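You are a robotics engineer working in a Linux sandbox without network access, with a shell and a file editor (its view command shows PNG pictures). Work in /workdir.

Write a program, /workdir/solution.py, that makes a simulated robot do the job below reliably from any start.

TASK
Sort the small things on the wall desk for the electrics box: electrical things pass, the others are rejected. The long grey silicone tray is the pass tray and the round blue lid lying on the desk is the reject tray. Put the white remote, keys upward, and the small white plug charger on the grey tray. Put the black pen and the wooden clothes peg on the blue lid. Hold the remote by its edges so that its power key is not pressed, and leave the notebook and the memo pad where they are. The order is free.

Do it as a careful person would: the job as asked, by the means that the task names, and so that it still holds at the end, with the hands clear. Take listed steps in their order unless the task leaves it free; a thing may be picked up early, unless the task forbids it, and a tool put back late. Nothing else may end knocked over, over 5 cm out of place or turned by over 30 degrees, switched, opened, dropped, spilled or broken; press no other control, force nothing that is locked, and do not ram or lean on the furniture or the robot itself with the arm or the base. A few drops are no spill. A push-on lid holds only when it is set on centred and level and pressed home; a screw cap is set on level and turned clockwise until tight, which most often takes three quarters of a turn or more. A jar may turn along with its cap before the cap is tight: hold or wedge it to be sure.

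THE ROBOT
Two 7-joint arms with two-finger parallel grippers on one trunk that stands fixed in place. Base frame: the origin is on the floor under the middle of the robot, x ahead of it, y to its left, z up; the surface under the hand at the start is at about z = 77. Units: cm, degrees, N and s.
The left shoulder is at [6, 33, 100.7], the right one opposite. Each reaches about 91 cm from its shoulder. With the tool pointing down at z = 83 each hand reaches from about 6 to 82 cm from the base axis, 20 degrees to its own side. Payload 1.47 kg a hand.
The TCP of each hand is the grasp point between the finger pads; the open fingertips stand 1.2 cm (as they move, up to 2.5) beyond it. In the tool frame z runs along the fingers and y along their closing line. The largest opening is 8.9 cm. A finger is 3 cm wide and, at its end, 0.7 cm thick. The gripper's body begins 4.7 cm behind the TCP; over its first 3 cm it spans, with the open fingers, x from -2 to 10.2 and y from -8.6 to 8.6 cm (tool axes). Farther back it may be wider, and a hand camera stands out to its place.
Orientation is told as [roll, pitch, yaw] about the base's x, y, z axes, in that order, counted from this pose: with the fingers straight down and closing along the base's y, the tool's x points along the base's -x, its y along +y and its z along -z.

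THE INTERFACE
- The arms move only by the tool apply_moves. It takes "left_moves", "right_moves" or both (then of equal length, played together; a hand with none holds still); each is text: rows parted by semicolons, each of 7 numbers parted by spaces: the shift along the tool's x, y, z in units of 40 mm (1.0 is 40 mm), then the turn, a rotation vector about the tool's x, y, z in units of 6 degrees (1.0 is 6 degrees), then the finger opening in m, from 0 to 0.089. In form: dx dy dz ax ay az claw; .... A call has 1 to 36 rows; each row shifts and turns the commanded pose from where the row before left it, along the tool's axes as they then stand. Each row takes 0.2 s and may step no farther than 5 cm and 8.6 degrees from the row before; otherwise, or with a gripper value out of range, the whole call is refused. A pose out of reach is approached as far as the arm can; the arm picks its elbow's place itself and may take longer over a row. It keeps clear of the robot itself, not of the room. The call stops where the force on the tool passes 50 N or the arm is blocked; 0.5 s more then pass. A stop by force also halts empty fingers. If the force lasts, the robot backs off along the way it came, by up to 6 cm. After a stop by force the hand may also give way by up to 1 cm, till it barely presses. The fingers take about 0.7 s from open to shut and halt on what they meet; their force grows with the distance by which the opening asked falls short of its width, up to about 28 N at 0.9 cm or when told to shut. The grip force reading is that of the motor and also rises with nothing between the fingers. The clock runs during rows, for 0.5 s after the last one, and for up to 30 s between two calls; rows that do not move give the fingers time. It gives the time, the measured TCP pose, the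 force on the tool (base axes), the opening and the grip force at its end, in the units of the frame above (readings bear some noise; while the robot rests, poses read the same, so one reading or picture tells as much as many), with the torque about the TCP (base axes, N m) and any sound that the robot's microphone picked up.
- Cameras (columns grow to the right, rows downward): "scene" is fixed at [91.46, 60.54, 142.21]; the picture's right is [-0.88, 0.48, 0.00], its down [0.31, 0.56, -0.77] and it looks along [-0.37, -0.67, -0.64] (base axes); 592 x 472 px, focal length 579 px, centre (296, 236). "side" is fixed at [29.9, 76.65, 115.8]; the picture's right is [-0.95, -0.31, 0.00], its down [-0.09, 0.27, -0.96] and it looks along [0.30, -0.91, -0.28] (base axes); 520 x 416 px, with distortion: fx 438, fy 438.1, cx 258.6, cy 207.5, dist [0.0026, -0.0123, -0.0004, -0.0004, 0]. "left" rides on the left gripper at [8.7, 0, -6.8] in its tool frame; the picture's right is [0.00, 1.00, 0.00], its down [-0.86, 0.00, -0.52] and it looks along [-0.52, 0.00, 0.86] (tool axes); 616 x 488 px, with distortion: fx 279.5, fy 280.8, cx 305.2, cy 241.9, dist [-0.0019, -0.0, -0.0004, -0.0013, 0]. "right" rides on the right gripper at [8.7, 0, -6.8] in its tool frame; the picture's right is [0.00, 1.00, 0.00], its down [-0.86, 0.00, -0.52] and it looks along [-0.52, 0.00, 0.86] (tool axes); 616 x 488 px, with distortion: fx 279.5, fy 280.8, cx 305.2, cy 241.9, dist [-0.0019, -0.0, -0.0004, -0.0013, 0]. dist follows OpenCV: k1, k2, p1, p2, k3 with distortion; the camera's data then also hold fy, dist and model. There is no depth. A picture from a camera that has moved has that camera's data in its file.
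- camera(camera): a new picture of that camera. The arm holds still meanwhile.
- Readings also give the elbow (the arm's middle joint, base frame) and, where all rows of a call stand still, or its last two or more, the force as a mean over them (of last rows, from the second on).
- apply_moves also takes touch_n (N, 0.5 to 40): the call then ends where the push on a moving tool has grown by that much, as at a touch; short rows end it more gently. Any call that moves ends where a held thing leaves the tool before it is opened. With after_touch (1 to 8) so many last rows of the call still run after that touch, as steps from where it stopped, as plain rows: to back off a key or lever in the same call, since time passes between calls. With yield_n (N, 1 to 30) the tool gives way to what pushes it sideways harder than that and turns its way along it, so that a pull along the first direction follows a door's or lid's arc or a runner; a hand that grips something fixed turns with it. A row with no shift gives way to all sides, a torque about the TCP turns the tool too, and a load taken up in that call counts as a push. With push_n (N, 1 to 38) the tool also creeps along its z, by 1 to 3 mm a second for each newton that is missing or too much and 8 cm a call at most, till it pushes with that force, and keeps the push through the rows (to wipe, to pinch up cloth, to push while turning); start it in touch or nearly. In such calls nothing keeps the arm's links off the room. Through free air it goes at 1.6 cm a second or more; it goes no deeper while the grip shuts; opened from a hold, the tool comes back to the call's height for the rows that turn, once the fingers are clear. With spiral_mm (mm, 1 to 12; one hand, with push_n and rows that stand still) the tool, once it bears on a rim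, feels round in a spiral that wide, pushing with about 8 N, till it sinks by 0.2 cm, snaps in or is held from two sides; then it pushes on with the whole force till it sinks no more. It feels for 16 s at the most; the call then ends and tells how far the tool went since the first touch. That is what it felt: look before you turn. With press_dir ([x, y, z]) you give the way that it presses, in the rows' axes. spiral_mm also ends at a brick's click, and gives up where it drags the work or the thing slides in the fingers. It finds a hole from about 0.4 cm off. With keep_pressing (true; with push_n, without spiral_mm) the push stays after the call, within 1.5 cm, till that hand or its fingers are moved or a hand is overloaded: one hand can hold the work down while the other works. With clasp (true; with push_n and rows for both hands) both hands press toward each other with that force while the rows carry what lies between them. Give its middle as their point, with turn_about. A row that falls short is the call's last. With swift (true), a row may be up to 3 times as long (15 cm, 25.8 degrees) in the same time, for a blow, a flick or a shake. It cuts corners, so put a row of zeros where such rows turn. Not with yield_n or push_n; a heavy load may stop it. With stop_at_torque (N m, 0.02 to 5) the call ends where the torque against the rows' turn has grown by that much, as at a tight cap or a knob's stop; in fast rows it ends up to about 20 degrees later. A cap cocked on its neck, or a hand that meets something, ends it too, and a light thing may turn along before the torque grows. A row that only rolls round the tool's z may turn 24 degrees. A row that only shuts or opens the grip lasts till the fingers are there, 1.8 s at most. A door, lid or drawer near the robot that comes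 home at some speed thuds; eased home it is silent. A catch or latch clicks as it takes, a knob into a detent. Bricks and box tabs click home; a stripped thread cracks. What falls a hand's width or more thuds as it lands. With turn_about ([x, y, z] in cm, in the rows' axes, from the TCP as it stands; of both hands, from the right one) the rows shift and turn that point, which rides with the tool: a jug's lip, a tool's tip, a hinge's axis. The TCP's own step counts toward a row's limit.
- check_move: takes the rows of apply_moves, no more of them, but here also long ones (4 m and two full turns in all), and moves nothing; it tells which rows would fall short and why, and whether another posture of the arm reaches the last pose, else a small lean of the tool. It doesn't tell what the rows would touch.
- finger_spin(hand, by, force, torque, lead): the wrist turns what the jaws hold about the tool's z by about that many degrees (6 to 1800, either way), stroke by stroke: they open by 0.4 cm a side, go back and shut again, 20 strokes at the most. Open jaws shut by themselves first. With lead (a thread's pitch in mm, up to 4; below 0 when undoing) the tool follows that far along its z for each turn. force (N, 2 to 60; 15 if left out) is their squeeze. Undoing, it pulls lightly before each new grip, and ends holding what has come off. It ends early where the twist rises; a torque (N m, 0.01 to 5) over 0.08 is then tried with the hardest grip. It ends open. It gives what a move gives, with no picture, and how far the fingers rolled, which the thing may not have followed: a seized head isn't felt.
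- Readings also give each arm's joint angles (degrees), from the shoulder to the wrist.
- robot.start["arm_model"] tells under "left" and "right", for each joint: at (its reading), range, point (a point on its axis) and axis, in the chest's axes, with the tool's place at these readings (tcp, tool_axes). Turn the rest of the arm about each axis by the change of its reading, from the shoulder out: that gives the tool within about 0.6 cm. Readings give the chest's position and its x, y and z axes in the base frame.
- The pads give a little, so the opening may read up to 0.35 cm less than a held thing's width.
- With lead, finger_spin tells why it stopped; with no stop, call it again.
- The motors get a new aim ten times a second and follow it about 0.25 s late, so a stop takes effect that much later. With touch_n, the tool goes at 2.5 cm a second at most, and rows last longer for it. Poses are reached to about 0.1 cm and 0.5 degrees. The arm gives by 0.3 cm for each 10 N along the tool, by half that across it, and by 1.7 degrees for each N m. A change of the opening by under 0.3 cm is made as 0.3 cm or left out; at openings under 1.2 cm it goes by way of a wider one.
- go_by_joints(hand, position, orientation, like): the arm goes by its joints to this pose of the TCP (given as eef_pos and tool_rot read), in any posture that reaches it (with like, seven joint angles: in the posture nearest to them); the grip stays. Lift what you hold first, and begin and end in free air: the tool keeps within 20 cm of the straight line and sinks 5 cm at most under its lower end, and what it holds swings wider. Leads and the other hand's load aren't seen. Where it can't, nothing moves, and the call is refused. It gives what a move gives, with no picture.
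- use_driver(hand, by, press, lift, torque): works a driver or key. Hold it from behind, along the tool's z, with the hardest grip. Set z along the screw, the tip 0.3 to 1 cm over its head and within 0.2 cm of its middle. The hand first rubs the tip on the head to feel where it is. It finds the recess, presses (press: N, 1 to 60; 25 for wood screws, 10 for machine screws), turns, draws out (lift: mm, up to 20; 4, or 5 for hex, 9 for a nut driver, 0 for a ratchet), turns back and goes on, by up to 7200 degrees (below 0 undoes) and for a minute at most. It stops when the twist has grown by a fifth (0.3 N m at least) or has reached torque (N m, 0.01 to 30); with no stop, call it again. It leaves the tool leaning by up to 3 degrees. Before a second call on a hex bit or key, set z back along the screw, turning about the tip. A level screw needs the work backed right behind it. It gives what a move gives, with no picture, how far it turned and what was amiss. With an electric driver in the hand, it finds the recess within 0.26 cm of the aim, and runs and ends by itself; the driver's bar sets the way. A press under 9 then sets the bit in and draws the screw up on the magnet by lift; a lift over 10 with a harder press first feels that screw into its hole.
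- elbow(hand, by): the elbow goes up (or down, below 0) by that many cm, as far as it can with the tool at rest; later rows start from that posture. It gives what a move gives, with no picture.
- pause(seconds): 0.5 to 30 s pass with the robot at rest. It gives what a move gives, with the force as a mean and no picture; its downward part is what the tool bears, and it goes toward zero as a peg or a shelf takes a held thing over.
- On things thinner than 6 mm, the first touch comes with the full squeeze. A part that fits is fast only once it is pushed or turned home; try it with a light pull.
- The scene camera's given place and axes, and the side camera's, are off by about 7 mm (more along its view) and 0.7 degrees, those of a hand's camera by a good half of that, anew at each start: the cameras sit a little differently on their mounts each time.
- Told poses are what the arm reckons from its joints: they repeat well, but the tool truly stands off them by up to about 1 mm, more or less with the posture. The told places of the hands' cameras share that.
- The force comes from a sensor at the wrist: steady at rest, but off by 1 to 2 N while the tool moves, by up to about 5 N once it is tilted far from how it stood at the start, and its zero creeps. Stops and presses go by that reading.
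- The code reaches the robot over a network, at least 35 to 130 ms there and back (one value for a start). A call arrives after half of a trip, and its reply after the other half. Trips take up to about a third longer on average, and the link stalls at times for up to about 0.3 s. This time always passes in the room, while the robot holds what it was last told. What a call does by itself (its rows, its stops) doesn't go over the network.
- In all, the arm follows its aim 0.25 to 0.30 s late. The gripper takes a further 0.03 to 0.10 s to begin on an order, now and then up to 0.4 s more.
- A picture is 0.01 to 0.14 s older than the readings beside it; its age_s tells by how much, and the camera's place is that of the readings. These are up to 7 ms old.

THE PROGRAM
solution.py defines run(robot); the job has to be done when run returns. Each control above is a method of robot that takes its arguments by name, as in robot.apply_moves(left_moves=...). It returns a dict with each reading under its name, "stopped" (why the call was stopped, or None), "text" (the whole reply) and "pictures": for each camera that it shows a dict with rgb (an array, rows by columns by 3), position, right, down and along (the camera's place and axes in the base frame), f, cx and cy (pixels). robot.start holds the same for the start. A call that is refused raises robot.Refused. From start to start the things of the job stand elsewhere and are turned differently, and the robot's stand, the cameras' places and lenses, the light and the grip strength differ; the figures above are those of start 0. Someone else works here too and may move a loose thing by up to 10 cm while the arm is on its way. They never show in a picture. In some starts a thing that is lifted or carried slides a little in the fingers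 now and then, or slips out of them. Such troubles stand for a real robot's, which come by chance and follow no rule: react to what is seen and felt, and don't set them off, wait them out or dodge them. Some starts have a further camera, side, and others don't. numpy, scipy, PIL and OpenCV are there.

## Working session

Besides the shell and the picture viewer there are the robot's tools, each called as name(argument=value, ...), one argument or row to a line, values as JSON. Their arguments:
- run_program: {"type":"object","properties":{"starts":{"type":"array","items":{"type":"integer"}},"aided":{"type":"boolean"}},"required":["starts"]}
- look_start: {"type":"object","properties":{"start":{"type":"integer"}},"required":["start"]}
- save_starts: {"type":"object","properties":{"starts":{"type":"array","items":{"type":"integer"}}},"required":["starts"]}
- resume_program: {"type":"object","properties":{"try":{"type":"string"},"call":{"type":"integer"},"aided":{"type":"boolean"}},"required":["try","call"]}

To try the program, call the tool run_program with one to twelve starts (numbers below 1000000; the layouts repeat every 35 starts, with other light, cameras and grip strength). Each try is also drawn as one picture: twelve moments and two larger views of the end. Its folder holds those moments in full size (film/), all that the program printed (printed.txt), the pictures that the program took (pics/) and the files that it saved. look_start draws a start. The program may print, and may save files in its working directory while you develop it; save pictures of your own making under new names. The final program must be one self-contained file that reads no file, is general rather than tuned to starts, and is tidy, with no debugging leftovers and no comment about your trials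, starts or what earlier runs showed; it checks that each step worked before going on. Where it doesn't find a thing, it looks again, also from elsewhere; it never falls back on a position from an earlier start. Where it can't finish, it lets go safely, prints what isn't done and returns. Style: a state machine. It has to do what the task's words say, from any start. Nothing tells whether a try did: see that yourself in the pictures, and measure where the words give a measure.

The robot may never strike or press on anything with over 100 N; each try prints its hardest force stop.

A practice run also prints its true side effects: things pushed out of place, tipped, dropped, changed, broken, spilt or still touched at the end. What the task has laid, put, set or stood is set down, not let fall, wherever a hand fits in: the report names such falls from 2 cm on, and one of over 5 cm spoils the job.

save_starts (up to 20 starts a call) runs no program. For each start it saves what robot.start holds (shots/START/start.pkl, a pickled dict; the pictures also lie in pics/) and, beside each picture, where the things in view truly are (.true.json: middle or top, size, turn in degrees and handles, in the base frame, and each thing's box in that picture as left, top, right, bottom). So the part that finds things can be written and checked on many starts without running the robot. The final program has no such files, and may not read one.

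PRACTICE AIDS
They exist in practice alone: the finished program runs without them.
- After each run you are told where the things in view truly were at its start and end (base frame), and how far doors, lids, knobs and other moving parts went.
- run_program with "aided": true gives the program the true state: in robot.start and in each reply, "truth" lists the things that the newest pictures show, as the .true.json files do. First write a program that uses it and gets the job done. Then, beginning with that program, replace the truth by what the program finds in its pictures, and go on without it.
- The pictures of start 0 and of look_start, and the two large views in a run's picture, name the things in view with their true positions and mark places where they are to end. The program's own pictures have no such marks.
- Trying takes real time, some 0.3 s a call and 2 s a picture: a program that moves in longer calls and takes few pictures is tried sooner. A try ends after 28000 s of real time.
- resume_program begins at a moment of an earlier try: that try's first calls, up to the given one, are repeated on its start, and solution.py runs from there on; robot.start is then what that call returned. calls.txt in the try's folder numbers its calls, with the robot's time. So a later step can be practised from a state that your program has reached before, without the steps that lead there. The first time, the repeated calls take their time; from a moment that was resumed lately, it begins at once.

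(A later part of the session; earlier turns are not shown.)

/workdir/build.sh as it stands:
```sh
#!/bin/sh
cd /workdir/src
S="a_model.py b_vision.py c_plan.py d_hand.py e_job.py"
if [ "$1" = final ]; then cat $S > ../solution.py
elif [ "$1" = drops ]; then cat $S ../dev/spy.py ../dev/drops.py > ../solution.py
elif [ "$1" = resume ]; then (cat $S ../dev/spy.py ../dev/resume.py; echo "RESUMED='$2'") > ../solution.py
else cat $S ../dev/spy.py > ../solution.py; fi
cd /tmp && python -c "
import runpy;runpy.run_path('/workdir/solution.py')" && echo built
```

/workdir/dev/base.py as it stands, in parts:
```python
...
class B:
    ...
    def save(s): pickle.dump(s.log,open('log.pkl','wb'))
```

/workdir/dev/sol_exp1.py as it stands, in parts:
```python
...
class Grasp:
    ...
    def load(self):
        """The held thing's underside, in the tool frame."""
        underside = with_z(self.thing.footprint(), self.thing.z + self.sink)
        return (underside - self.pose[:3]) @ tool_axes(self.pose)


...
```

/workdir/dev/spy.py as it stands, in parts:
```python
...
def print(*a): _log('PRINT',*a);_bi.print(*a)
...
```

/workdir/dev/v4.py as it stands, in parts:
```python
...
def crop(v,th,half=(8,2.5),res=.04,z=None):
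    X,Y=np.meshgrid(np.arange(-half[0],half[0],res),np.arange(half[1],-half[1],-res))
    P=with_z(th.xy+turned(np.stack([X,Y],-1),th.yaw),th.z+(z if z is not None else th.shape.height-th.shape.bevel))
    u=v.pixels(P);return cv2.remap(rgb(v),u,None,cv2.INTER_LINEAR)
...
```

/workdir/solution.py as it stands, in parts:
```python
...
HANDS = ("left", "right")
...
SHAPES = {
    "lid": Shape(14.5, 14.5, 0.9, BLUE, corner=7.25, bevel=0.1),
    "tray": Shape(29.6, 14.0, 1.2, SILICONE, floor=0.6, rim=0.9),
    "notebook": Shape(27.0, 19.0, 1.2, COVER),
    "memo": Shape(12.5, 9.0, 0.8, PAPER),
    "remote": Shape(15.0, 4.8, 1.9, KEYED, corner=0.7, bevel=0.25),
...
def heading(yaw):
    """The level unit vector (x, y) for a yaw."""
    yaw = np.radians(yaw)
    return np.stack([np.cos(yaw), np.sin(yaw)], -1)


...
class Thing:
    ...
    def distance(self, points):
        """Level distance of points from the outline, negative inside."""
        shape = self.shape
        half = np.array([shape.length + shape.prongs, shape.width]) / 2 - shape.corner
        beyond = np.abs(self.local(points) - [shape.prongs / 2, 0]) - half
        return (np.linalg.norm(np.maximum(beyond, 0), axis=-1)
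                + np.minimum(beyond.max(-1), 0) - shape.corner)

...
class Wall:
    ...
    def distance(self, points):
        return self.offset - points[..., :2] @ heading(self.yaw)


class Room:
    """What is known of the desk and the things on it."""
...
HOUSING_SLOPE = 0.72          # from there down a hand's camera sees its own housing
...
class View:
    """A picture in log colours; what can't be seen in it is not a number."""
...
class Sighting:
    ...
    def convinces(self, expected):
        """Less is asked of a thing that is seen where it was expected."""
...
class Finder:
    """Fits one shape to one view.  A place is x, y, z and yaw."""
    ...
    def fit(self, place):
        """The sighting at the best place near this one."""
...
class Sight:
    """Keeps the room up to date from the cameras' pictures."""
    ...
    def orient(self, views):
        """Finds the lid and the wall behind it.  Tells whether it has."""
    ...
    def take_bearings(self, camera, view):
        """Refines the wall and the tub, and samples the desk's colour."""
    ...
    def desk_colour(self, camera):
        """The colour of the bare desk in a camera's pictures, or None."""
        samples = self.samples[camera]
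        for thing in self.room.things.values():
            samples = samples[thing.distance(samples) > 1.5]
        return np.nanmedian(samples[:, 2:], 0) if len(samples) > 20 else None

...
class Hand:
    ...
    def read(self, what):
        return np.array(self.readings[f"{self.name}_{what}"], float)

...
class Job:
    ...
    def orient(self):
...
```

View /workdir/runs/030_start20/film.png

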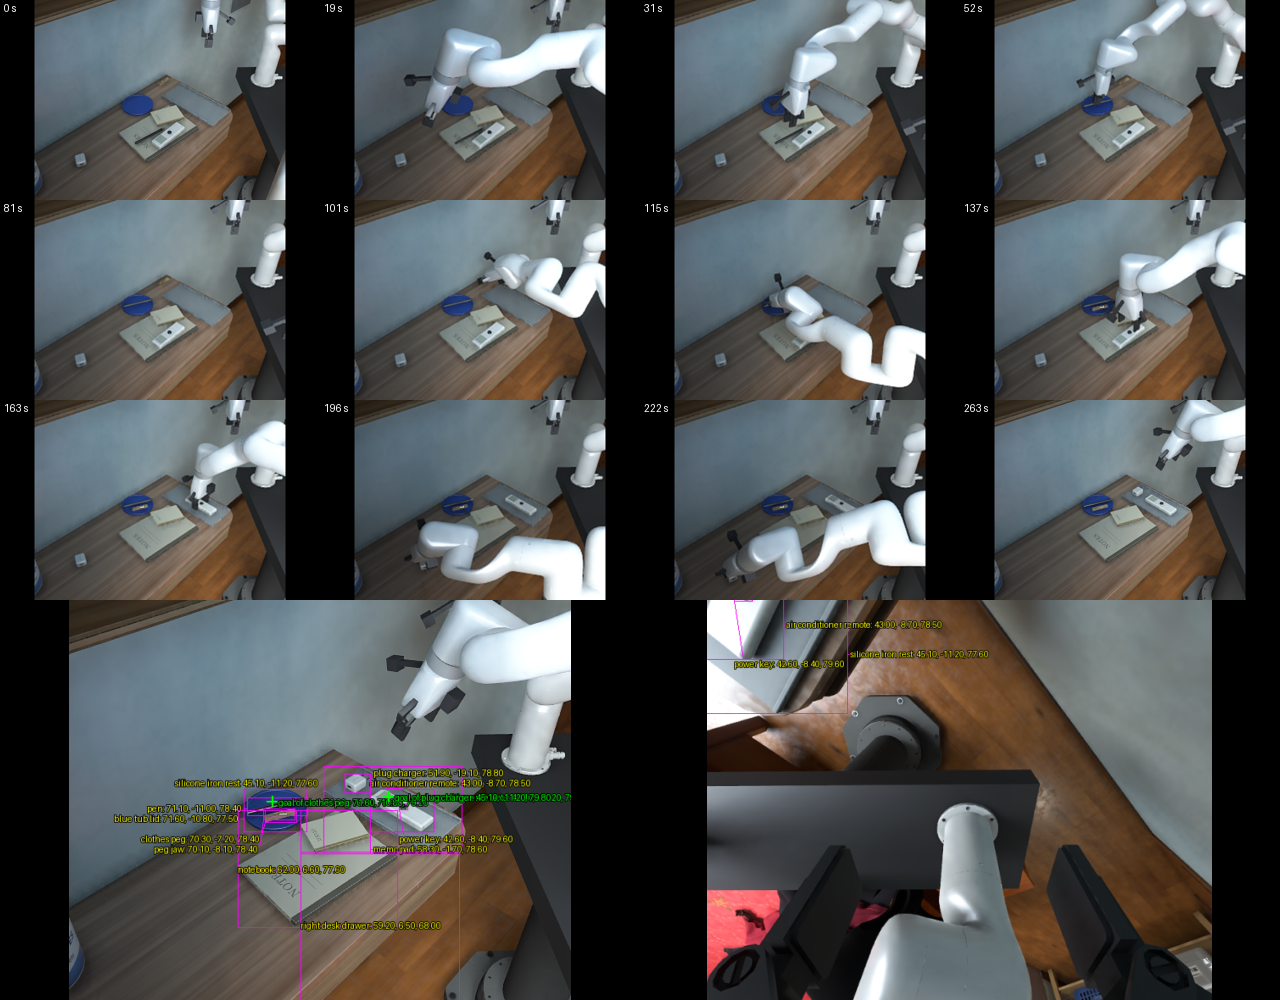

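View /workdir/runs/030_start21/film.png

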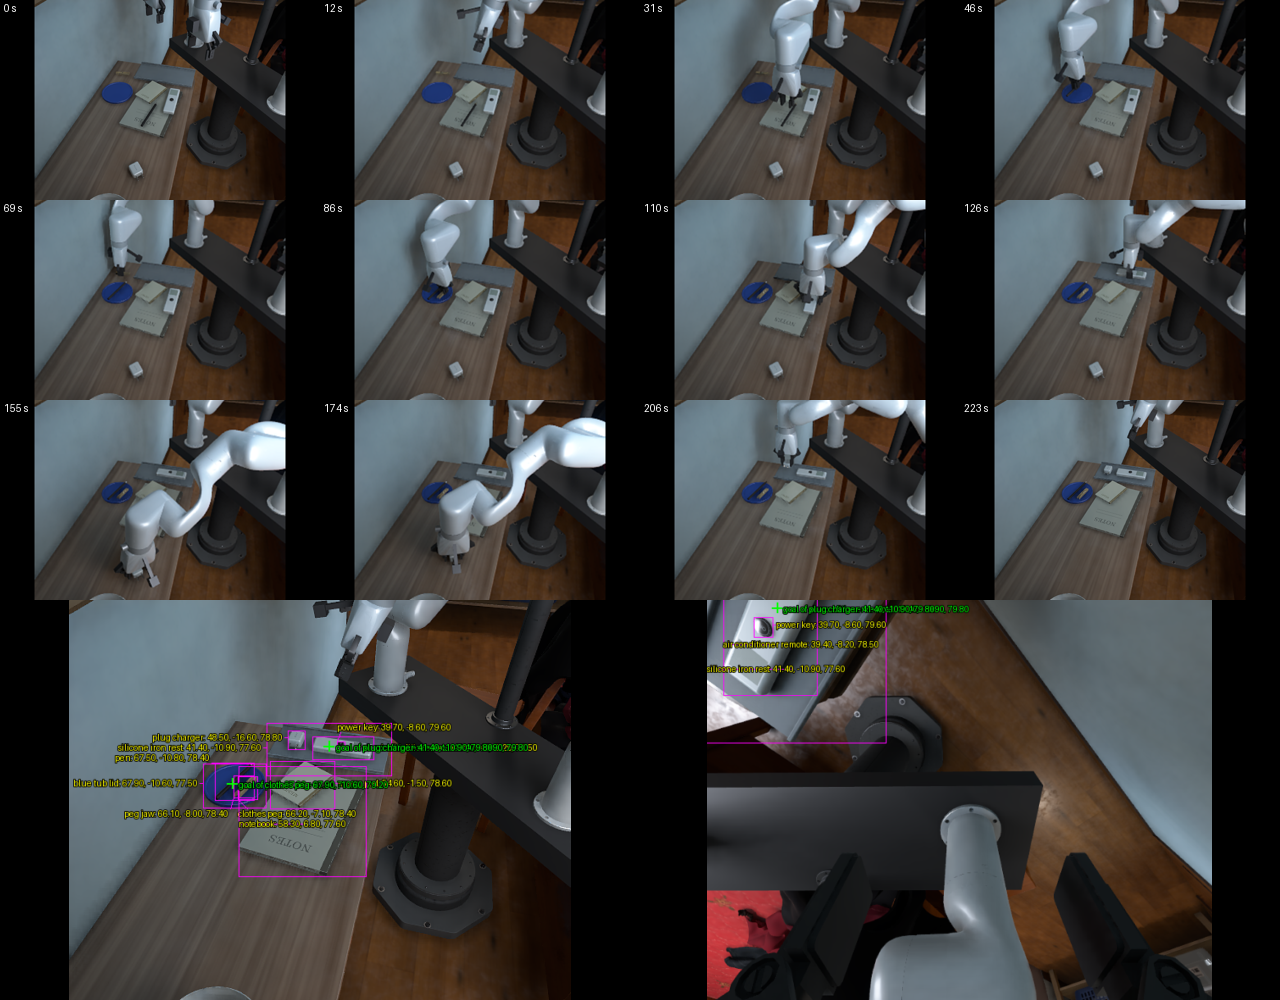

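```bash
cd /workdir; cut -c1-170 runs/030_start20/calls.txt | head -60; ls runs/030_start20/pics | head -50
```

```text
1 6.4 s apply_moves
2 13.5 s apply_moves
3 13.6 s camera
4 18.7 s apply_moves
5 18.8 s camera
6 24.8 s apply_moves
7 30.7 s apply_moves
8 30.8 s camera
9 33.1 s apply_moves
10 33.3 s camera
11 37.2 s apply_moves
12 38.1 s apply_moves
13 39.8 s apply_moves
14 41.2 s apply_moves
15 45.5 s apply_moves
16 45.6 s camera
17 46.8 s apply_moves
18 51.6 s apply_moves
19 53.2 s apply_moves
20 54.9 s apply_moves
21 55.0 s camera
22 61.2 s apply_moves
23 61.4 s camera
24 63.9 s apply_moves
25 64.1 s camera
26 65.9 s apply_moves
27 66.0 s camera
28 68.2 s apply_moves
29 68.3 s camera
30 70.6 s apply_moves
31 70.7 s camera
32 72.5 s apply_moves
33 72.7 s camera
34 81.3 s apply_moves
35 87.8 s apply_moves
36 92.6 s apply_moves
37 93.6 s elbow
38 98.4 s apply_moves
39 98.5 s camera
40 100.9 s apply_moves
41 106.5 s apply_moves
42 107.3 s apply_moves
43 109.0 s apply_moves
44 110.6 s apply_moves
45 115.3 s apply_moves
46 115.4 s camera
47 116.7 s apply_moves
48 122.0 s apply_moves
49 123.6 s apply_moves
50 125.3 s apply_moves
51 125.4 s camera
52 129.8 s apply_moves
53 131.0 s elbow
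54 133.8 s go_by_joints
55 137.2 s apply_moves
56 137.4 s camera
57 139.6 s apply_moves
58 139.7 s camera
59 145.0 s apply_moves
60 145.9 s apply_moves
000_left.json
000_left.png
000_right.json
000_right.png
000_scene.json
000_scene.png
000_side.json
000_side.png
005_left.json
005_left.png
008_left.json
008_left.png
013_right.json
013_right.png
015_right.json
015_right.png
023_right.json
023_right.png
029_right.json
029_right.png
032_right.json
032_right.png
034_right.json
034_right.png
036_right.json
036_right.png
039_right.json
039_right.png
041_right.json
041_right.png
043_right.json
043_right.png
052_left.json
052_left.png
062_left.json
062_left.png
068_left.json
068_left.png
075_left.json
075_left.png
077_left.json
077_left.png
085_left.json
085_left.png
091_left.json
091_left.png
093_left.json
093_left.png
096_left.json
096_left.png
```

```bash
cd /workdir; python - <<'E'
from PIL import Image
ims=[Image.open(f'runs/030_start20/pics/{n}.png').resize((462,366)) for n in ('034_right','036_right','039_right','041_right','043_right','052_left')]
m=Image.new('RGB',(462*3,366*2))
for i,im in enumerate(ims): m.paste(im,(462*(i%3),366*(i//3)))
m.save('dev/m.png')
ims=[Image.open(f'runs/030_start{s}/film.png').crop((60,600,580,1000)) for s in (22,23,24)]
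m=Image.new('RGB',(520*3,400))
for i,im in enumerate(ims): m.paste(im,(520*i,0))
m.save('dev/m2.png')
E
ls runs/030_start22/film
```

```text
00_0s.png
01_12s.png
02_24s.png
03_36s.png
04_51s.png
05_65s.png
06_90s.png
07_103s.png
08_120s.png
09_139s.png
10_161s.png
11_171s.png
```

View /workdir/dev/m.png

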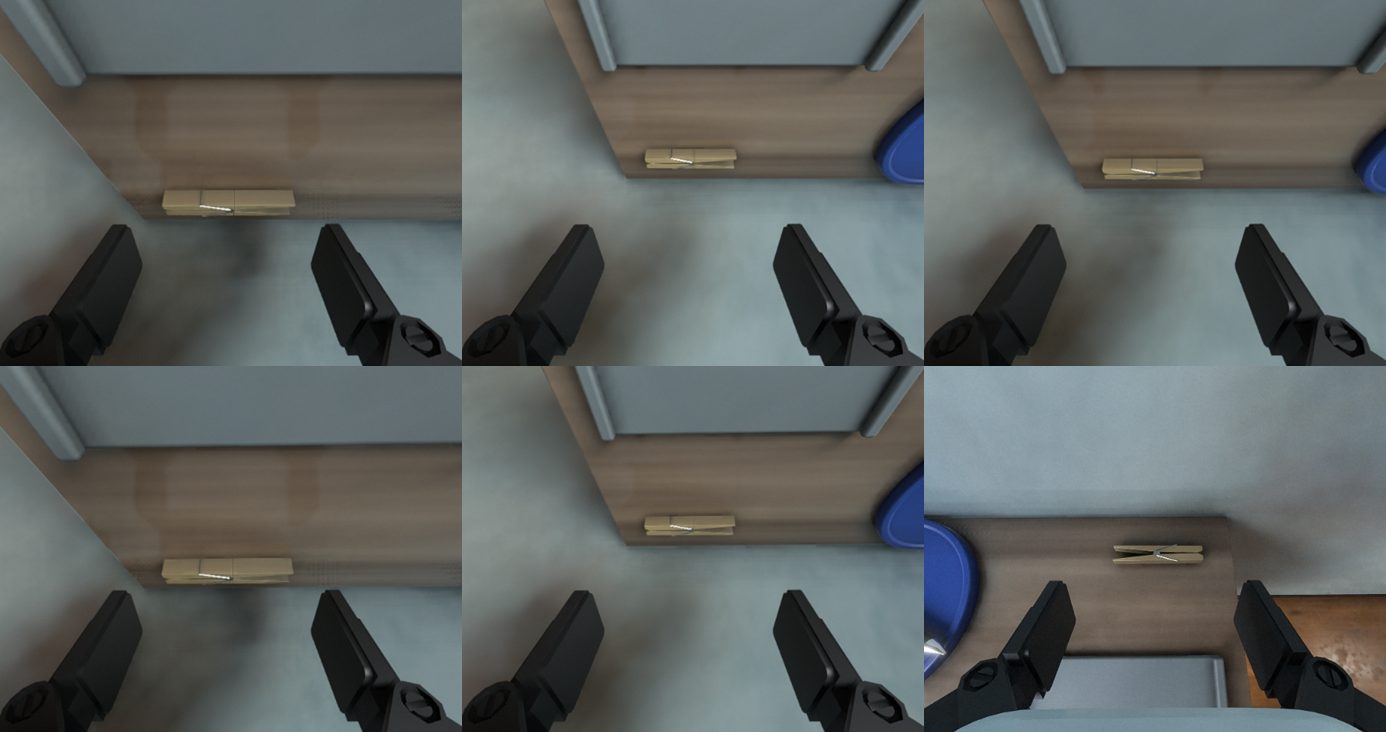

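View /workdir/dev/m2.png

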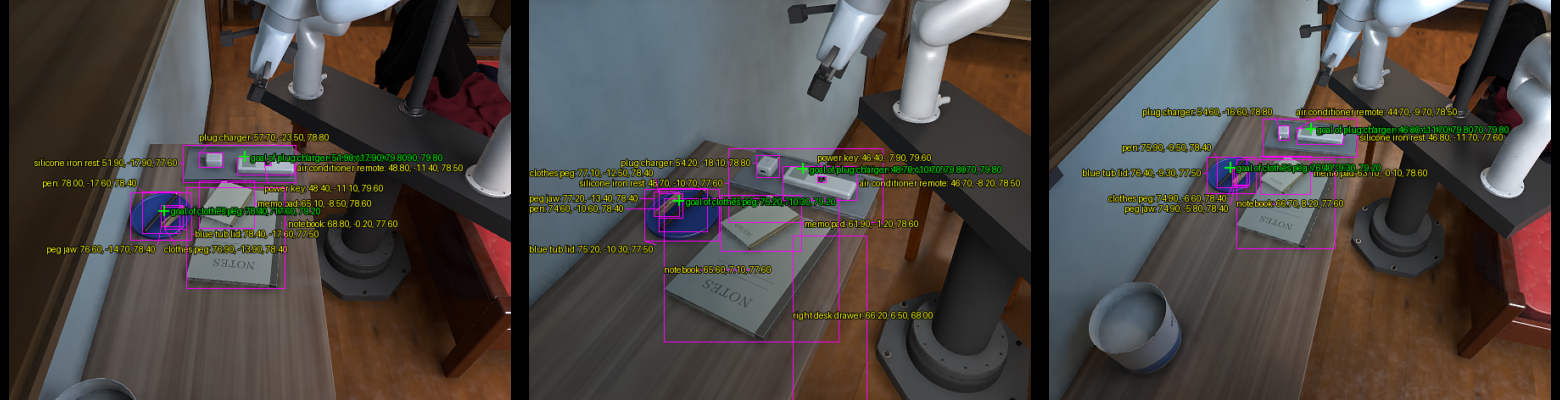

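```bash
cd /workdir; cat dev/replay.py | head -50; cat runs/030_start20/pics/034_right.json; sed -n 409,440p solution.py
```

```text
"""Replays a logged run through the current sources (no robot); hooks print fits.
usage: replay.py run [call ...]"""
import sys,pickle,numpy as np
src=''.join(open(f'/workdir/src/{n}.py').read() for n in('a_model','b_vision','c_plan','d_hand','e_job'))
exec(src)
NAMES={'air conditioner remote':('remote',90),'silicone iron rest':('tray',90),'pen':('pen',-90),'blue tub lid':('lid',0),'clothes peg':('peg',0),'plug charger':('charger',0),'notebook':('notebook',90),'memo pad':('memo',90),'wet wipes tub':('tub',0)}
def tthing(t):
    n,dy=NAMES[t['name']];xy=np.array(t['centre'][:2]);yaw=t['yaw']+dy
    if n=='charger': xy=xy-.85*heading(yaw)
    if n=='peg' and t['tilt']<45: xy=xy+.38*heading(yaw+90)
    if n=='pen': xy=xy-.4*heading(yaw)
    return Thing(n,SHAPES.get(n,TUB),xy,t['foot_top_z'][0],yaw,t['tilt'])
class R: pass
def looks(run):
    """yields index,hand,view,truth(all known so far),listed,held,reply"""
    L=pickle.load(open(f'/workdir/runs/{run}/log.pkl','rb'));r=R();r.start=L[0][2]
    H={h:Hand(r,h) for h in HANDS};T={}
    for i,(n,k,rep) in enumerate(L):
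        if 'left_eef_pos' in rep:
            for h in H.values(): h.readings=rep
        if n in('start','camera'):
            now={NAMES[t['name']][0]:tthing(t) for t in rep.get('truth',[]) if t['name'] in NAMES};T.update(now)
            for c in (HANDS if n=='start' else [c for c in [k['camera']] if c in HANDS]):
                yield i,H[c],H[c].view(rep),dict(T),now,float(H[c].read('grip_force'))>5,rep
def show(f,t=None):
    s='%s xy %s yaw %.0f out %.2f faint %.2f marks %.2f shown %.2f whole %d merit %.2f'%(f.thing.name,f.thing.xy.round(1),f.thing.yaw,f.outline,f.faintest,f.marks,f.shown,f.whole,f.merit)
    if t: s+=' err (%.1f %.1f %.0f)'%(*t.local(f.thing.xy),wrap(f.thing.yaw-t.yaw,180))
    return s
def setup(run):
    room=Room();sight=Sight(room);first=[]
    for i,h,v,T,now,held,rep in looks(run):
        if i==0:
            first.append((h.name,v))
            if len(first)==2:
                sight.orient([v for _,v in first]+[View(p) for c,p in rep['pictures'].items() if c not in HANDS])
                for c,v in first: sight.take_bearings(c,v)
            continue
        room.things.update({n:replace(t,error=.4) for n,t in T.items()})
        sight.take_bearings(h.name,v);v.desk_colour=sight.desk_colour(h.name)
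        yield i,h,v,T,now,held,rep,room,sight
if __name__=='__main__':
    run,name=sys.argv[1:3];calls=[int(a) for a in sys.argv[3:]];prev={}
    for i,h,v,T,now,held,rep,room,sight in setup(run):
        if i in calls:
            f=Finder(v,room,name,SHAPES[name]);k=prev.get(name,T[name])
            print(i,'at known:',show(f.fit(np.array([*k.xy,k.z,k.yaw])),T[name]))
            xy=v.desk_points(room.wall,1.3*f.reach)
            for fit in sorted([f.fit(p) for p in f.seeds(xy[v.grain(xy)<FINE_ENOUGH])],key=lambda f:-f.merit)[:4]: print('   ',show(fit,T[name]),fit.convinces(False))
        prev=T
{"position": [50.94, -20.78, 83.53], "right": [0.7049, 0.7093, -0.0013], "down": [0.3951, -0.3911, 0.8312], "along": [0.5891, -0.5865, -0.5559], "f": 279.5, "cx": 305.2, "cy": 241.9, "fy": 280.8, "dist": [-0.0019, -0.0, -0.0004, -0.0013, 0], "model": "radial", "age_s": 0.022}class Mount:
    """Learns from the outlines of its own fingers how a hand's camera truly sits."""

    def __init__(self):
        self.evidence = -0.01 * np.sum((MOUNT_SHIFTS * [1, 1, 0.5]) ** 2, 1)

    def view(self, picture, pose, gap):
        """The picture from the camera's true place, with the fingers blanked out."""
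        view = View(picture)
        tip = np.array([0, gap / 2, finger_reach(gap)])
        outline = tip + [(1.5, 0.8, -1.5), (1.5, 0.7, 0), (1.5, 0, 0), (-1.5, 0, 0), (-1.5, 0, -3)]
        links = np.vstack([tip + grid((-1.6, 1.6), (0.3, 2.3), (-3.4,)),
                           grid((-1.6, 1.6), (0.5, 7.0), (-6.5,))])
        finger = finger_points(gap)
        mirrors = np.array([[1, 1, 1], [1, -1, 1]])
        if gap > 5.5:
            for mirror in mirrors:
                self.weigh(view, carried(outline * mirror, pose))
        view.position += MOUNT_SHIFTS[self.evidence.argmax()] @ view.axes
        for mirror, part in itertools.product(mirrors, (finger[finger[:, 1] > 0], links)):
            view.hide(carried(part * mirror, pose))
        view.logs[int(view.lens[1, 2] + HOUSING_SLOPE * view.lens[1, 1]):] = np.nan
        return view

    def weigh(self, view, corners):
        for start, end in zip(corners, corners[1:]):
            along = view.pixels(end) - view.pixels(start)
            across = along[::-1] * np.float32([2, -2]) / np.linalg.norm(along)
            edge = np.linspace(start, end, 7)[1:-1] - (MOUNT_SHIFTS @ view.axes)[:, None]
            one, other = (pick(view.logs, *np.moveaxis(view.pixels(edge) + step, -1, 0))
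                          for step in (across, -across))
            change = np.linalg.norm((one - other) * [3, 1.2, 1.4], axis=-1)
```

```bash
cd /workdir; cat > dev/c5.py <<'E'
import json,glob,numpy as np
from PIL import Image
exec(open('/workdir/solution.py').read())
R='/workdir/runs/030_start20/pics/'
def V(n):
    d=json.load(open(R+n+'.json'));d['rgb']=np.array(Image.open(R+n+'.png').convert('RGB'));v=View(d)
    if n[4:] in HANDS: v.logs[int(v.lens[1,2]+HOUSING_SLOPE*v.lens[1,1]):]=np.nan
    return v
room=Room();s=Sight(room)
print(s.orient([V('000_left'),V('000_right'),V('000_scene'),V('000_side')]))
for n in ('000_right','013_right','015_right','023_right','029_right','032_right'): s.take_bearings('right',V(n))
print(room.wall, s.desk_colour('right'))
true=np.array([58.8,-28.5])+.38*heading(-45)
print('true',true, 'wall dist',room.wall.distance(true))
for n in ('029_right','032_right','034_right','036_right','039_right','041_right','043_right'):
    v=V(n);v.desk_colour=s.desk_colour('right')
    f=Finder(v,room,'peg',SHAPES['peg']).fit(np.array([*true,77,-135.]))
    print(n,v.position,f.thing.xy.round(1),round(f.thing.yaw),'out %.2f faint %.2f marks %.2f shown %.2f'%(f.outline,f.faintest,f.marks,f.shown),f.convinces(True))
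E
python dev/c5.py
```

```text
True
Wall(yaw=np.float64(-45.982161047645434), offset=np.float64(65.41226504684258)) [ 4.70834541 -0.04111005  0.03337299]
true [ 59.06870058 -28.76870058] wall dist 3.6782221985638017
029_right [76.43 -9.13 95.69] [ 58.  -27.9] 50 out 0.07 faint 0.08 marks 0.05 shown 0.34 False
032_right [ 50.27 -19.98  88.27] [ 58.8 -28.7] -135 out 0.67 faint 0.60 marks 0.66 shown 1.00 True
034_right [ 50.94 -20.78  83.53] [ 58.7 -29. ] -136 out 0.56 faint 0.30 marks 0.29 shown 1.00 True
036_right [ 49.14 -18.93  88.91] [ 58.7 -28.6] -135 out 0.68 faint 0.57 marks 0.59 shown 1.00 True
039_right [ 49.68 -19.51  87.27] [ 58.7 -28.6] -135 out 0.66 faint 0.57 marks 0.55 shown 1.00 True
041_right [ 50.96 -20.57  83.53] [ 58.8 -28.8] -136 out 0.55 faint 0.41 marks 0.37 shown 1.00 True
043_right [ 49.18 -18.76  89.03] [ 58.7 -28.6] -135 out 0.68 faint 0.60 marks 0.57 shown 1.00 True
```

```bash
cd /workdir; cp solution.py dev/final_v1.py; sh build.sh
```

```text
built
```

run_program(
  starts=[20],
  aided=true,
)

```text
start 20: the program ran to its end; ended at 269 s after 116 calls; force stops 0; side effects: none; picture: runs/031_start20/film.png
truly, at the start (base frame, cm): air conditioner remote middle [58.3, 10.3, 79.1], turned -45.0 degrees; silicone iron rest middle [45.1, -11.2, 77.6], turned 45.0 degrees; pen middle [65.7, 10.0, 78.7], turned -55.0 degrees; blue tub lid middle [71.6, -10.8, 77.5], turned -45.0 degrees; clothes peg middle [58.8, -28.5, 77.5], turned -135.0 degrees; plug charger middle [91.6, 20.3, 78.2], turned -69.0 degrees; peg jaw middle [59.0, -29.4, 77.5], turned to -0.0 degrees (shut 0.0, open 15.0); memo pad middle [58.3, -1.7, 78.6], turned -69.0 degrees; power key middle [58.0, 9.9, 80.2], slid to -0.0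 (shut 0.0, open 0.2); notebook middle [62.0, 6.6, 77.6], turned -51.0 degrees
truly, at the end (base frame, cm): air conditioner remote middle [43.0, -8.6, 78.5], turned -136.0 degrees; silicone iron rest middle [45.1, -11.2, 77.6], turned 45.0 degrees; pen middle [71.0, -11.0, 78.4], turned -70.0 degrees; blue tub lid middle [71.6, -10.8, 77.5], turned -45.0 degrees; clothes peg middle [70.4, -7.3, 78.4], turned -160.0 degrees; plug charger middle [50.9, -17.9, 79.4], turned -136.0 degrees; power key middle [42.7, -8.2, 79.6], slid to -0.0 (shut 0.0, open 0.2); memo pad middle [58.3, -1.7, 78.6], turned -69.0 degrees; notebook middle [62.0, 6.6, 77.6], turned -51.0 degrees; peg jaw middle [70.1, -8.1, 78.4], turned to -0.0 degrees (shut 0.0, open 15.0); right desk drawer middle [59.2, 6.5, 68.0], slid to 0.0 (shut 0.0, open 28.0)
truly, parts that move: peg jaw turns from 0 (shut) to 15 (open) degrees: -0 at the start, -0 to -0 on the way, -0 at the end; power key slides from 0 (shut) to 2 (open) mm: -0 at the start, -0 to -0 on the way, -0 at the end; right desk drawer slides from 0 (shut) to 280 (open) mm: 0 at the start, 0 to 0 on the way, 0 at the end; left desk drawer slides from 0 (shut) to 280 (open) mm: 0 at the start, 0 to 0 on the way, 0 at the end
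Trouble in GRASP: the peg is not where it was
Trouble in GRASP: the peg is not where it was
Trouble in CARRY: the left hand was stopped in row 13 (left hand): the held thing left the tool
```

```bash
cd /workdir; sed -n 28,85p runs/031_start20/dbg.txt | cut -c1-210; cd dev; python replay.py 031_start20 peg 23 25 27 29 31 33 39
```

```text
   . 19 52.5 right 4 [71.61, -10.78, 80.86] [0.0, 15.2, -159.6] F [-0.1, -0.6, 0.2] gap 2.83 q [21, 44, -3, 85, 4, 36, -4] e [28, -25, 118] 
   . 20 54.2 right 5 [70.17, -11.29, 86.71] [0.0, 15.2, -159.6] F [0.1, -0.5, 0.3] gap 2.83 q [21, 36, -3, 89, 4, 40, -4] e [26, -26, 122] 
  look 21 right lid(0.0 0.2 0) pen(-0.2 0.2 -1) | sought | cpu 0.2
SURVEY
CHOOSE
  plan peg CARRY right [59.2, -28.7, 79.3, 136.2, -20.0, 0.0] open 8.9 w 7.2 foot 77.0 cost 6.6 spot [69.8, -7.7, 77.9, 200.0] cpu 0.7
APPROACH
   . 22 60.6 right 24 [57.69, -27.25, 84.89] [-0.4, -19.9, -43.9] F [0.4, -0.9, 0.3] gap 8.88 q [5, 13, 6, 125, -32, 34, -100] e [18, -32, 128] 
  look 23 right peg(0.0 -0.2 0) | sought | cpu 0.3
  plan peg CARRY right [59.1, -28.8, 79.4, 135.0, -25.0, 0.0] open 8.9 w 7.2 foot 77.0 cost 5.4 spot [69.8, -7.7, 77.9, 200.0] cpu 0.5
GRASP
   . 24 63.4 right 6 [58.46, -28.22, 81.14] [0.2, -24.9, -44.8] F [0.4, -1.1, -0.3] gap 8.88 q [8, 18, 1, 126, -46, 28, -86] e [20, -31, 127] 
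  look 25 right  | sought | cpu 0.2
PRINT Trouble in GRASP: the peg is not where it was
RECOVER
   . 26 65.3 right 5 [56.64, -26.44, 86.59] [0.1, -24.9, -44.7] F [0.8, -1.3, -0.3] gap 8.88 q [8, 9, 5, 128, -40, 35, -91] e [16, -31, 129] 
  look 27 right peg(0.1 -0.3 0) | sought | cpu 0.3
SURVEY
CHOOSE
  plan peg CARRY right [59.0, -28.8, 79.4, 135.0, -25.0, 0.0] open 8.9 w 7.2 foot 77.0 cost 11.4 spot [69.8, -7.7, 77.9, 200.0] cpu 0.5
APPROACH
   . 28 67.6 right 4 [57.27, -27.06, 84.79] [0.2, -25.1, -45.3] F [0.4, -1.0, -0.2] gap 8.88 q [8, 12, 4, 128, -42, 33, -89] e [17, -31, 128] 
  look 29 right peg(0.0 -0.3 -0) | sought | cpu 0.2
  plan peg CARRY right [59.0, -28.8, 79.4, 134.7, -25.0, 0.0] open 8.9 w 7.2 foot 77.0 cost 11.4 spot [69.8, -7.7, 77.9, 200.0] cpu 0.4
GRASP
   . 30 70.0 right 5 [58.44, -28.16, 81.05] [0.1, -25.1, -45.3] F [0.8, -0.9, 0.0] gap 8.88 q [8, 18, 2, 126, -47, 29, -85] e [20, -31, 127] 
  look 31 right  | sought | cpu 0.2
PRINT Trouble in GRASP: the peg is not where it was
RECOVER
   . 32 72.0 right 5 [56.71, -26.34, 86.52] [0.1, -25.1, -45.3] F [0.8, -1.3, -0.2] gap 8.88 q [8, 9, 5, 128, -40, 36, -90] e [16, -31, 129] 
  look 33 right peg(0.0 -0.2 0) | sought | cpu 0.3
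SURVEY
CHOOSE
  plan peg CARRY left [58.7, -28.4, 79.4, -44.7, 50.0, 0.0] open 8.9 w 7.2 foot 77.0 cost 15.1 spot [70.6, -7.5, 77.9, 200.0] cpu 0.5
APPROACH
   . 34 80.8 right 36 [28.09, -30.96, 105.81] [0.1, -0.1, -180.0] F [0.0, 0.1, 0.0] gap 8.88 q [-26, -56, 18, 141, 15, 93, -15] e [-12, -22, 121] 
   . 35 87.3 left 29 [55.43, -25.26, 83.28] [-0.1, 50.1, 135.4] F [0.9, -0.1, -1.3] gap 8.88 q [22, 56, 34, 81, -106, 17, 84] e [30, 20, 114] 
   . 36 92.2 left 20 [45.44, 17.06, 100.74] [-0.2, 39.9, 154.7] F [0.8, -0.8, -0.7] gap 8.88 q [28, -33, -7, 158, -4, 15, -1] e [-4, 39, 128] 
   . 37 93.1 left elbow [45.45, 17.04, 100.74] [-0.2, 39.9, 154.7] F [1.0, -0.8, -1.0] gap 8.88 q [28, -33, -7, 158, -4, 15, -1] e [-4, 39, 128] left hand out of reach, approached as far as the arm can: row 1 
   . 38 98.0 left 20 [55.47, -25.16, 83.4] [0.0, 50.2, 135.3] F [0.6, -0.1, -0.9] gap 8.88 q [19, 57, 39, 82, -108, 19, 82] e [30, 21, 113] 
  look 39 left peg(0.0 0.1 0) | sought | cpu 0.4
  plan peg CARRY left [58.9, -28.7, 79.4, -44.7, 50.0, 0.0] open 8.9 w 7.2 foot 77.0 cost 13.6 spot [70.6, -7.5, 77.9, 200.0] cpu 0.4
GRASP
   . 40 100.5 left 5 [57.57, -27.29, 81.1] [0.1, 50.0, 135.4] F [0.9, -0.2, -1.2] gap 8.88 q [22, 65, 38, 72, -104, 19, 75] e [31, 19, 109] 
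   . 41 105.6 left 36 [58.85, -28.69, 78.91] [0.0, 50.0, 135.4] F [1.1, -0.4, -0.9] gap 8.88 q [25, 72, 38, 63, -101, 19, 70] e [31, 18, 106] STOP stopped in row 22 (left hand): the force on the tool changed by
   . 42 106.6 left 1 [58.9, -28.69, 79.42] [0.0, 50.0, 135.4] F [1.1, -0.7, -1.7] gap 8.88 q [25, 71, 38, 64, -101, 19, 70] e [31, 18, 106] 
   . 43 108.5 left 4 [58.89, -28.68, 79.39] [0.1, 50.0, 135.4] F [1.2, -0.4, -1.4] gap 7.2 q [25, 71, 38, 64, -101, 19, 70] e [31, 18, 106] 
CARRY
   . 44 110.1 left 5 [58.88, -28.63, 82.85] [0.1, 50.0, 135.4] F [0.9, -0.2, -1.7] gap 7.2 q [23, 67, 40, 67, -96, 20, 66] e [31, 19, 108] 
   . 45 114.8 left 20 [70.49, -7.21, 82.78] [0.1, 50.0, 110.3] F [1.0, 0.4, -1.8] gap 7.2 q [-19, 85, 72, 79, -60, 26, -26] e [35, 38, 102] 
  look 46 left lid(0.1 -0.1 0) pen(-0.0 0.5 -0) | sought | cpu 0.3
PLACE
   . 47 116.2 left 2 [70.37, -7.54, 82.78] [0.1, 50.0, 109.7] F [0.6, 0.4, -1.9] gap 7.2 q [-18, 85, 72, 79, -60, 26, -27] e [35, 38, 102] 
   . 48 121.0 left 36 [70.36, -7.39, 80.48] [0.1, 50.0, 110.2] F [0.9, 0.5, -0.8] gap 7.2 q [-18, 86, 71, 78, -60, 24, -27] e [36, 37, 101] STOP stopped in row 21 (left hand): the force on the tool changed by a
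   . 49 122.6 left 4 [70.36, -7.39, 80.48] [0.1, 50.0, 110.2] F [0.6, 0.3, -1.4] gap 8.88 q [-18, 86, 71, 78, -60, 24, -27] e [36, 37, 101] 
   . 50 124.3 left 5 [68.79, -3.09, 84.38] [0.1, 50.0, 110.2] F [0.6, 0.1, -1.8] gap 8.88 q [-28, 81, 72, 90, -60, 25, -26] e [34, 42, 104] 
  look 51 left lid(0.1 -0.0 0) pen(-0.1 0.1 0) peg(0.1 -0.0 1) | sought | cpu 0.3
SURVEY
23 at known: peg xy [ 58.9 -28.6] yaw -135 out 0.79 faint 0.69 marks 0.60 shown 1.00 whole 1 merit 1.50 err (0.0 -0.2 0)
    peg xy [ 58.9 -28.6] yaw 225 out 0.80 faint 0.69 marks 0.60 shown 1.00 whole 1 merit 1.51 err (0.0 -0.2 0) True
    peg xy [ 59.6 -27.7] yaw 32 out 0.41 faint 0.03 marks 0.34 shown 1.00 whole 1 merit 0.79 err (-1.1 -0.3 -13) False
    peg xy [ 57.4 -29.9] yaw 59 out 0.48 faint 0.30 marks 0.01 shown 1.00 whole 1 merit 0.77 err (2.0 -0.4 14) False
    peg xy [ 54.3 -29.4] yaw 155 out 0.39 faint 0.12 marks 0.17 shown 1.00 whole 1 merit 0.71 err (3.8 -3.0 -70) False
25 at known: peg xy [ 58.4 -28.2] yaw 55 out 0.72 faint 0.59 marks 0.01 shown 1.00 whole 1 merit 1.09 err (0.1 -0.8 10)
    peg xy [ 58.4 -28.2] yaw 55 out 0.72 faint 0.59 marks 0.01 shown 1.00 whole 1 merit 1.10 err (0.1 -0.8 10) False
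    peg xy [ 58.4 -28.2] yaw 55 out 0.72 faint 0.59 marks 0.00 shown 1.00 whole 1 merit 1.10 err (0.1 -0.8 10) False
    peg xy [ 58.  -29.3] yaw 224 out 0.48 faint 0.21 marks 0.12 shown 1.00 whole 1 merit 0.80 err (1.1 -0.4 -1) False
    peg xy [ 55.  -27.9] yaw 130 out 0.50 faint 0.31 marks 0.01 shown 1.00 whole 1 merit 0.79 err (2.3 -3.5 85) False
27 at known: peg xy [ 58.9 -28.6] yaw -135 out 0.80 faint 0.69 marks 0.54 shown 1.00 whole 1 merit 1.48 err (0.1 -0.2 0)
    peg xy [ 58.8 -28.6] yaw 225 out 0.80 faint 0.69 marks 0.52 shown 1.00 whole 1 merit 1.47 err (0.1 -0.3 0) True
    peg xy [ 59.5 -27.8] yaw 33 out 0.43 faint 0.03 marks 0.34 shown 1.00 whole 1 merit 0.81 err (-1.0 -0.3 -12) False
    peg xy [ 57.3 -29.9] yaw 58 out 0.46 faint 0.26 marks 0.00 shown 1.00 whole 1 merit 0.74 err (2.0 -0.4 13) False
    peg xy [ 54.8 -28.6] yaw 138 out 0.41 faint 0.11 marks 0.16 shown 1.00 whole 1 merit 0.72 err (2.8 -3.1 -87) False
29 at known: peg xy [ 58.8 -28.6] yaw -136 out 0.76 faint 0.63 marks 0.54 shown 1.00 whole 1 merit 1.42 err (0.0 -0.3 -1)
    peg xy [ 58.8 -28.6] yaw 224 out 0.76 faint 0.62 marks 0.57 shown 1.00 whole 1 merit 1.43 err (0.0 -0.3 -1) True
    peg xy [ 58.5 -28.3] yaw 55 out 0.73 faint 0.56 marks 0.19 shown 1.00 whole 1 merit 1.19 err (0.1 -0.8 10) False
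    peg xy [ 58.4 -28.3] yaw 58 out 0.72 faint 0.57 marks 0.17 shown 1.00 whole 1 merit 1.17 err (0.1 -0.8 13) False
    peg xy [ 57.4 -29.8] yaw 58 out 0.46 faint 0.25 marks 0.01 shown 1.00 whole 1 merit 0.73 err (1.9 -0.5 13) False
31 at known: peg xy [ 58.8 -28.5] yaw -136 out 0.66 faint 0.38 marks 0.19 shown 1.00 whole 1 merit 1.07 err (-0.0 -0.4 -1)
    peg xy [ 58.3 -28.3] yaw 57 out 0.69 faint 0.63 marks 0.00 shown 1.00 whole 1 merit 1.08 err (0.2 -0.9 12) False
    peg xy [ 57.9 -29.3] yaw 222 out 0.46 faint 0.22 marks 0.20 shown 1.00 whole 1 merit 0.83 err (1.2 -0.5 -3) False
    peg xy [ 55.  -27.9] yaw 130 out 0.49 faint 0.29 marks 0.02 shown 1.00 whole 1 merit 0.79 err (2.3 -3.5 85) False
    peg xy [ 56.6 -31.3] yaw 252 out 0.44 faint 0.36 marks 0.11 shown 0.69 whole 0 merit 0.74 err (3.6 0.0 27) False
33 at known: peg xy [ 58.9 -28.6] yaw -135 out 0.79 faint 0.68 marks 0.50 shown 1.00 whole 1 merit 1.45 err (0.0 -0.2 0)
    peg xy [ 58.9 -28.6] yaw 225 out 0.79 faint 0.68 marks 0.52 shown 1.00 whole 1 merit 1.46 err (0.0 -0.2 0) True
    peg xy [ 58.9 -28.6] yaw 223 out 0.78 faint 0.67 marks 0.52 shown 1.00 whole 1 merit 1.44 err (0.0 -0.3 -2) True
    peg xy [ 57.4 -29.9] yaw 238 out 0.46 faint 0.25 marks 0.03 shown 1.00 whole 1 merit 0.76 err (2.0 -0.4 13) False
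    peg xy [ 60.7 -25.3] yaw 66 out 0.36 faint -0.01 marks 0.30 shown 1.00 whole 1 merit 0.71 err (-3.6 -1.3 21) False
39 at known: peg xy [ 59.1 -28.8] yaw -135 out 0.79 faint 0.50 marks 0.98 shown 1.00 whole 1 merit 1.62 err (0.0 0.1 0)
    peg xy [ 59.1 -28.8] yaw 225 out 0.78 faint 0.49 marks 0.97 shown 1.00 whole 1 merit 1.62 err (0.0 0.1 0) True
    peg xy [ 58.4 -29.5] yaw 224 out 0.44 faint -0.03 marks 0.94 shown 1.00 whole 1 merit 1.10 err (0.9 0.0 -1) False
    peg xy [ 60.7 -25.3] yaw 71 out 0.44 faint 0.27 marks 0.70 shown 0.69 whole 0 merit 1.01 err (-3.6 -1.3 26) False
    peg xy [ 54.9 -31.1] yaw 196 out 0.46 faint 0.35 marks 0.28 shown 0.62 whole 0 merit 0.83 err (4.6 -1.3 -29) False
```

```bash
cd /workdir; sh build.sh final; cmp solution.py dev/final_v1.py && echo same
```

```text
built
same
```

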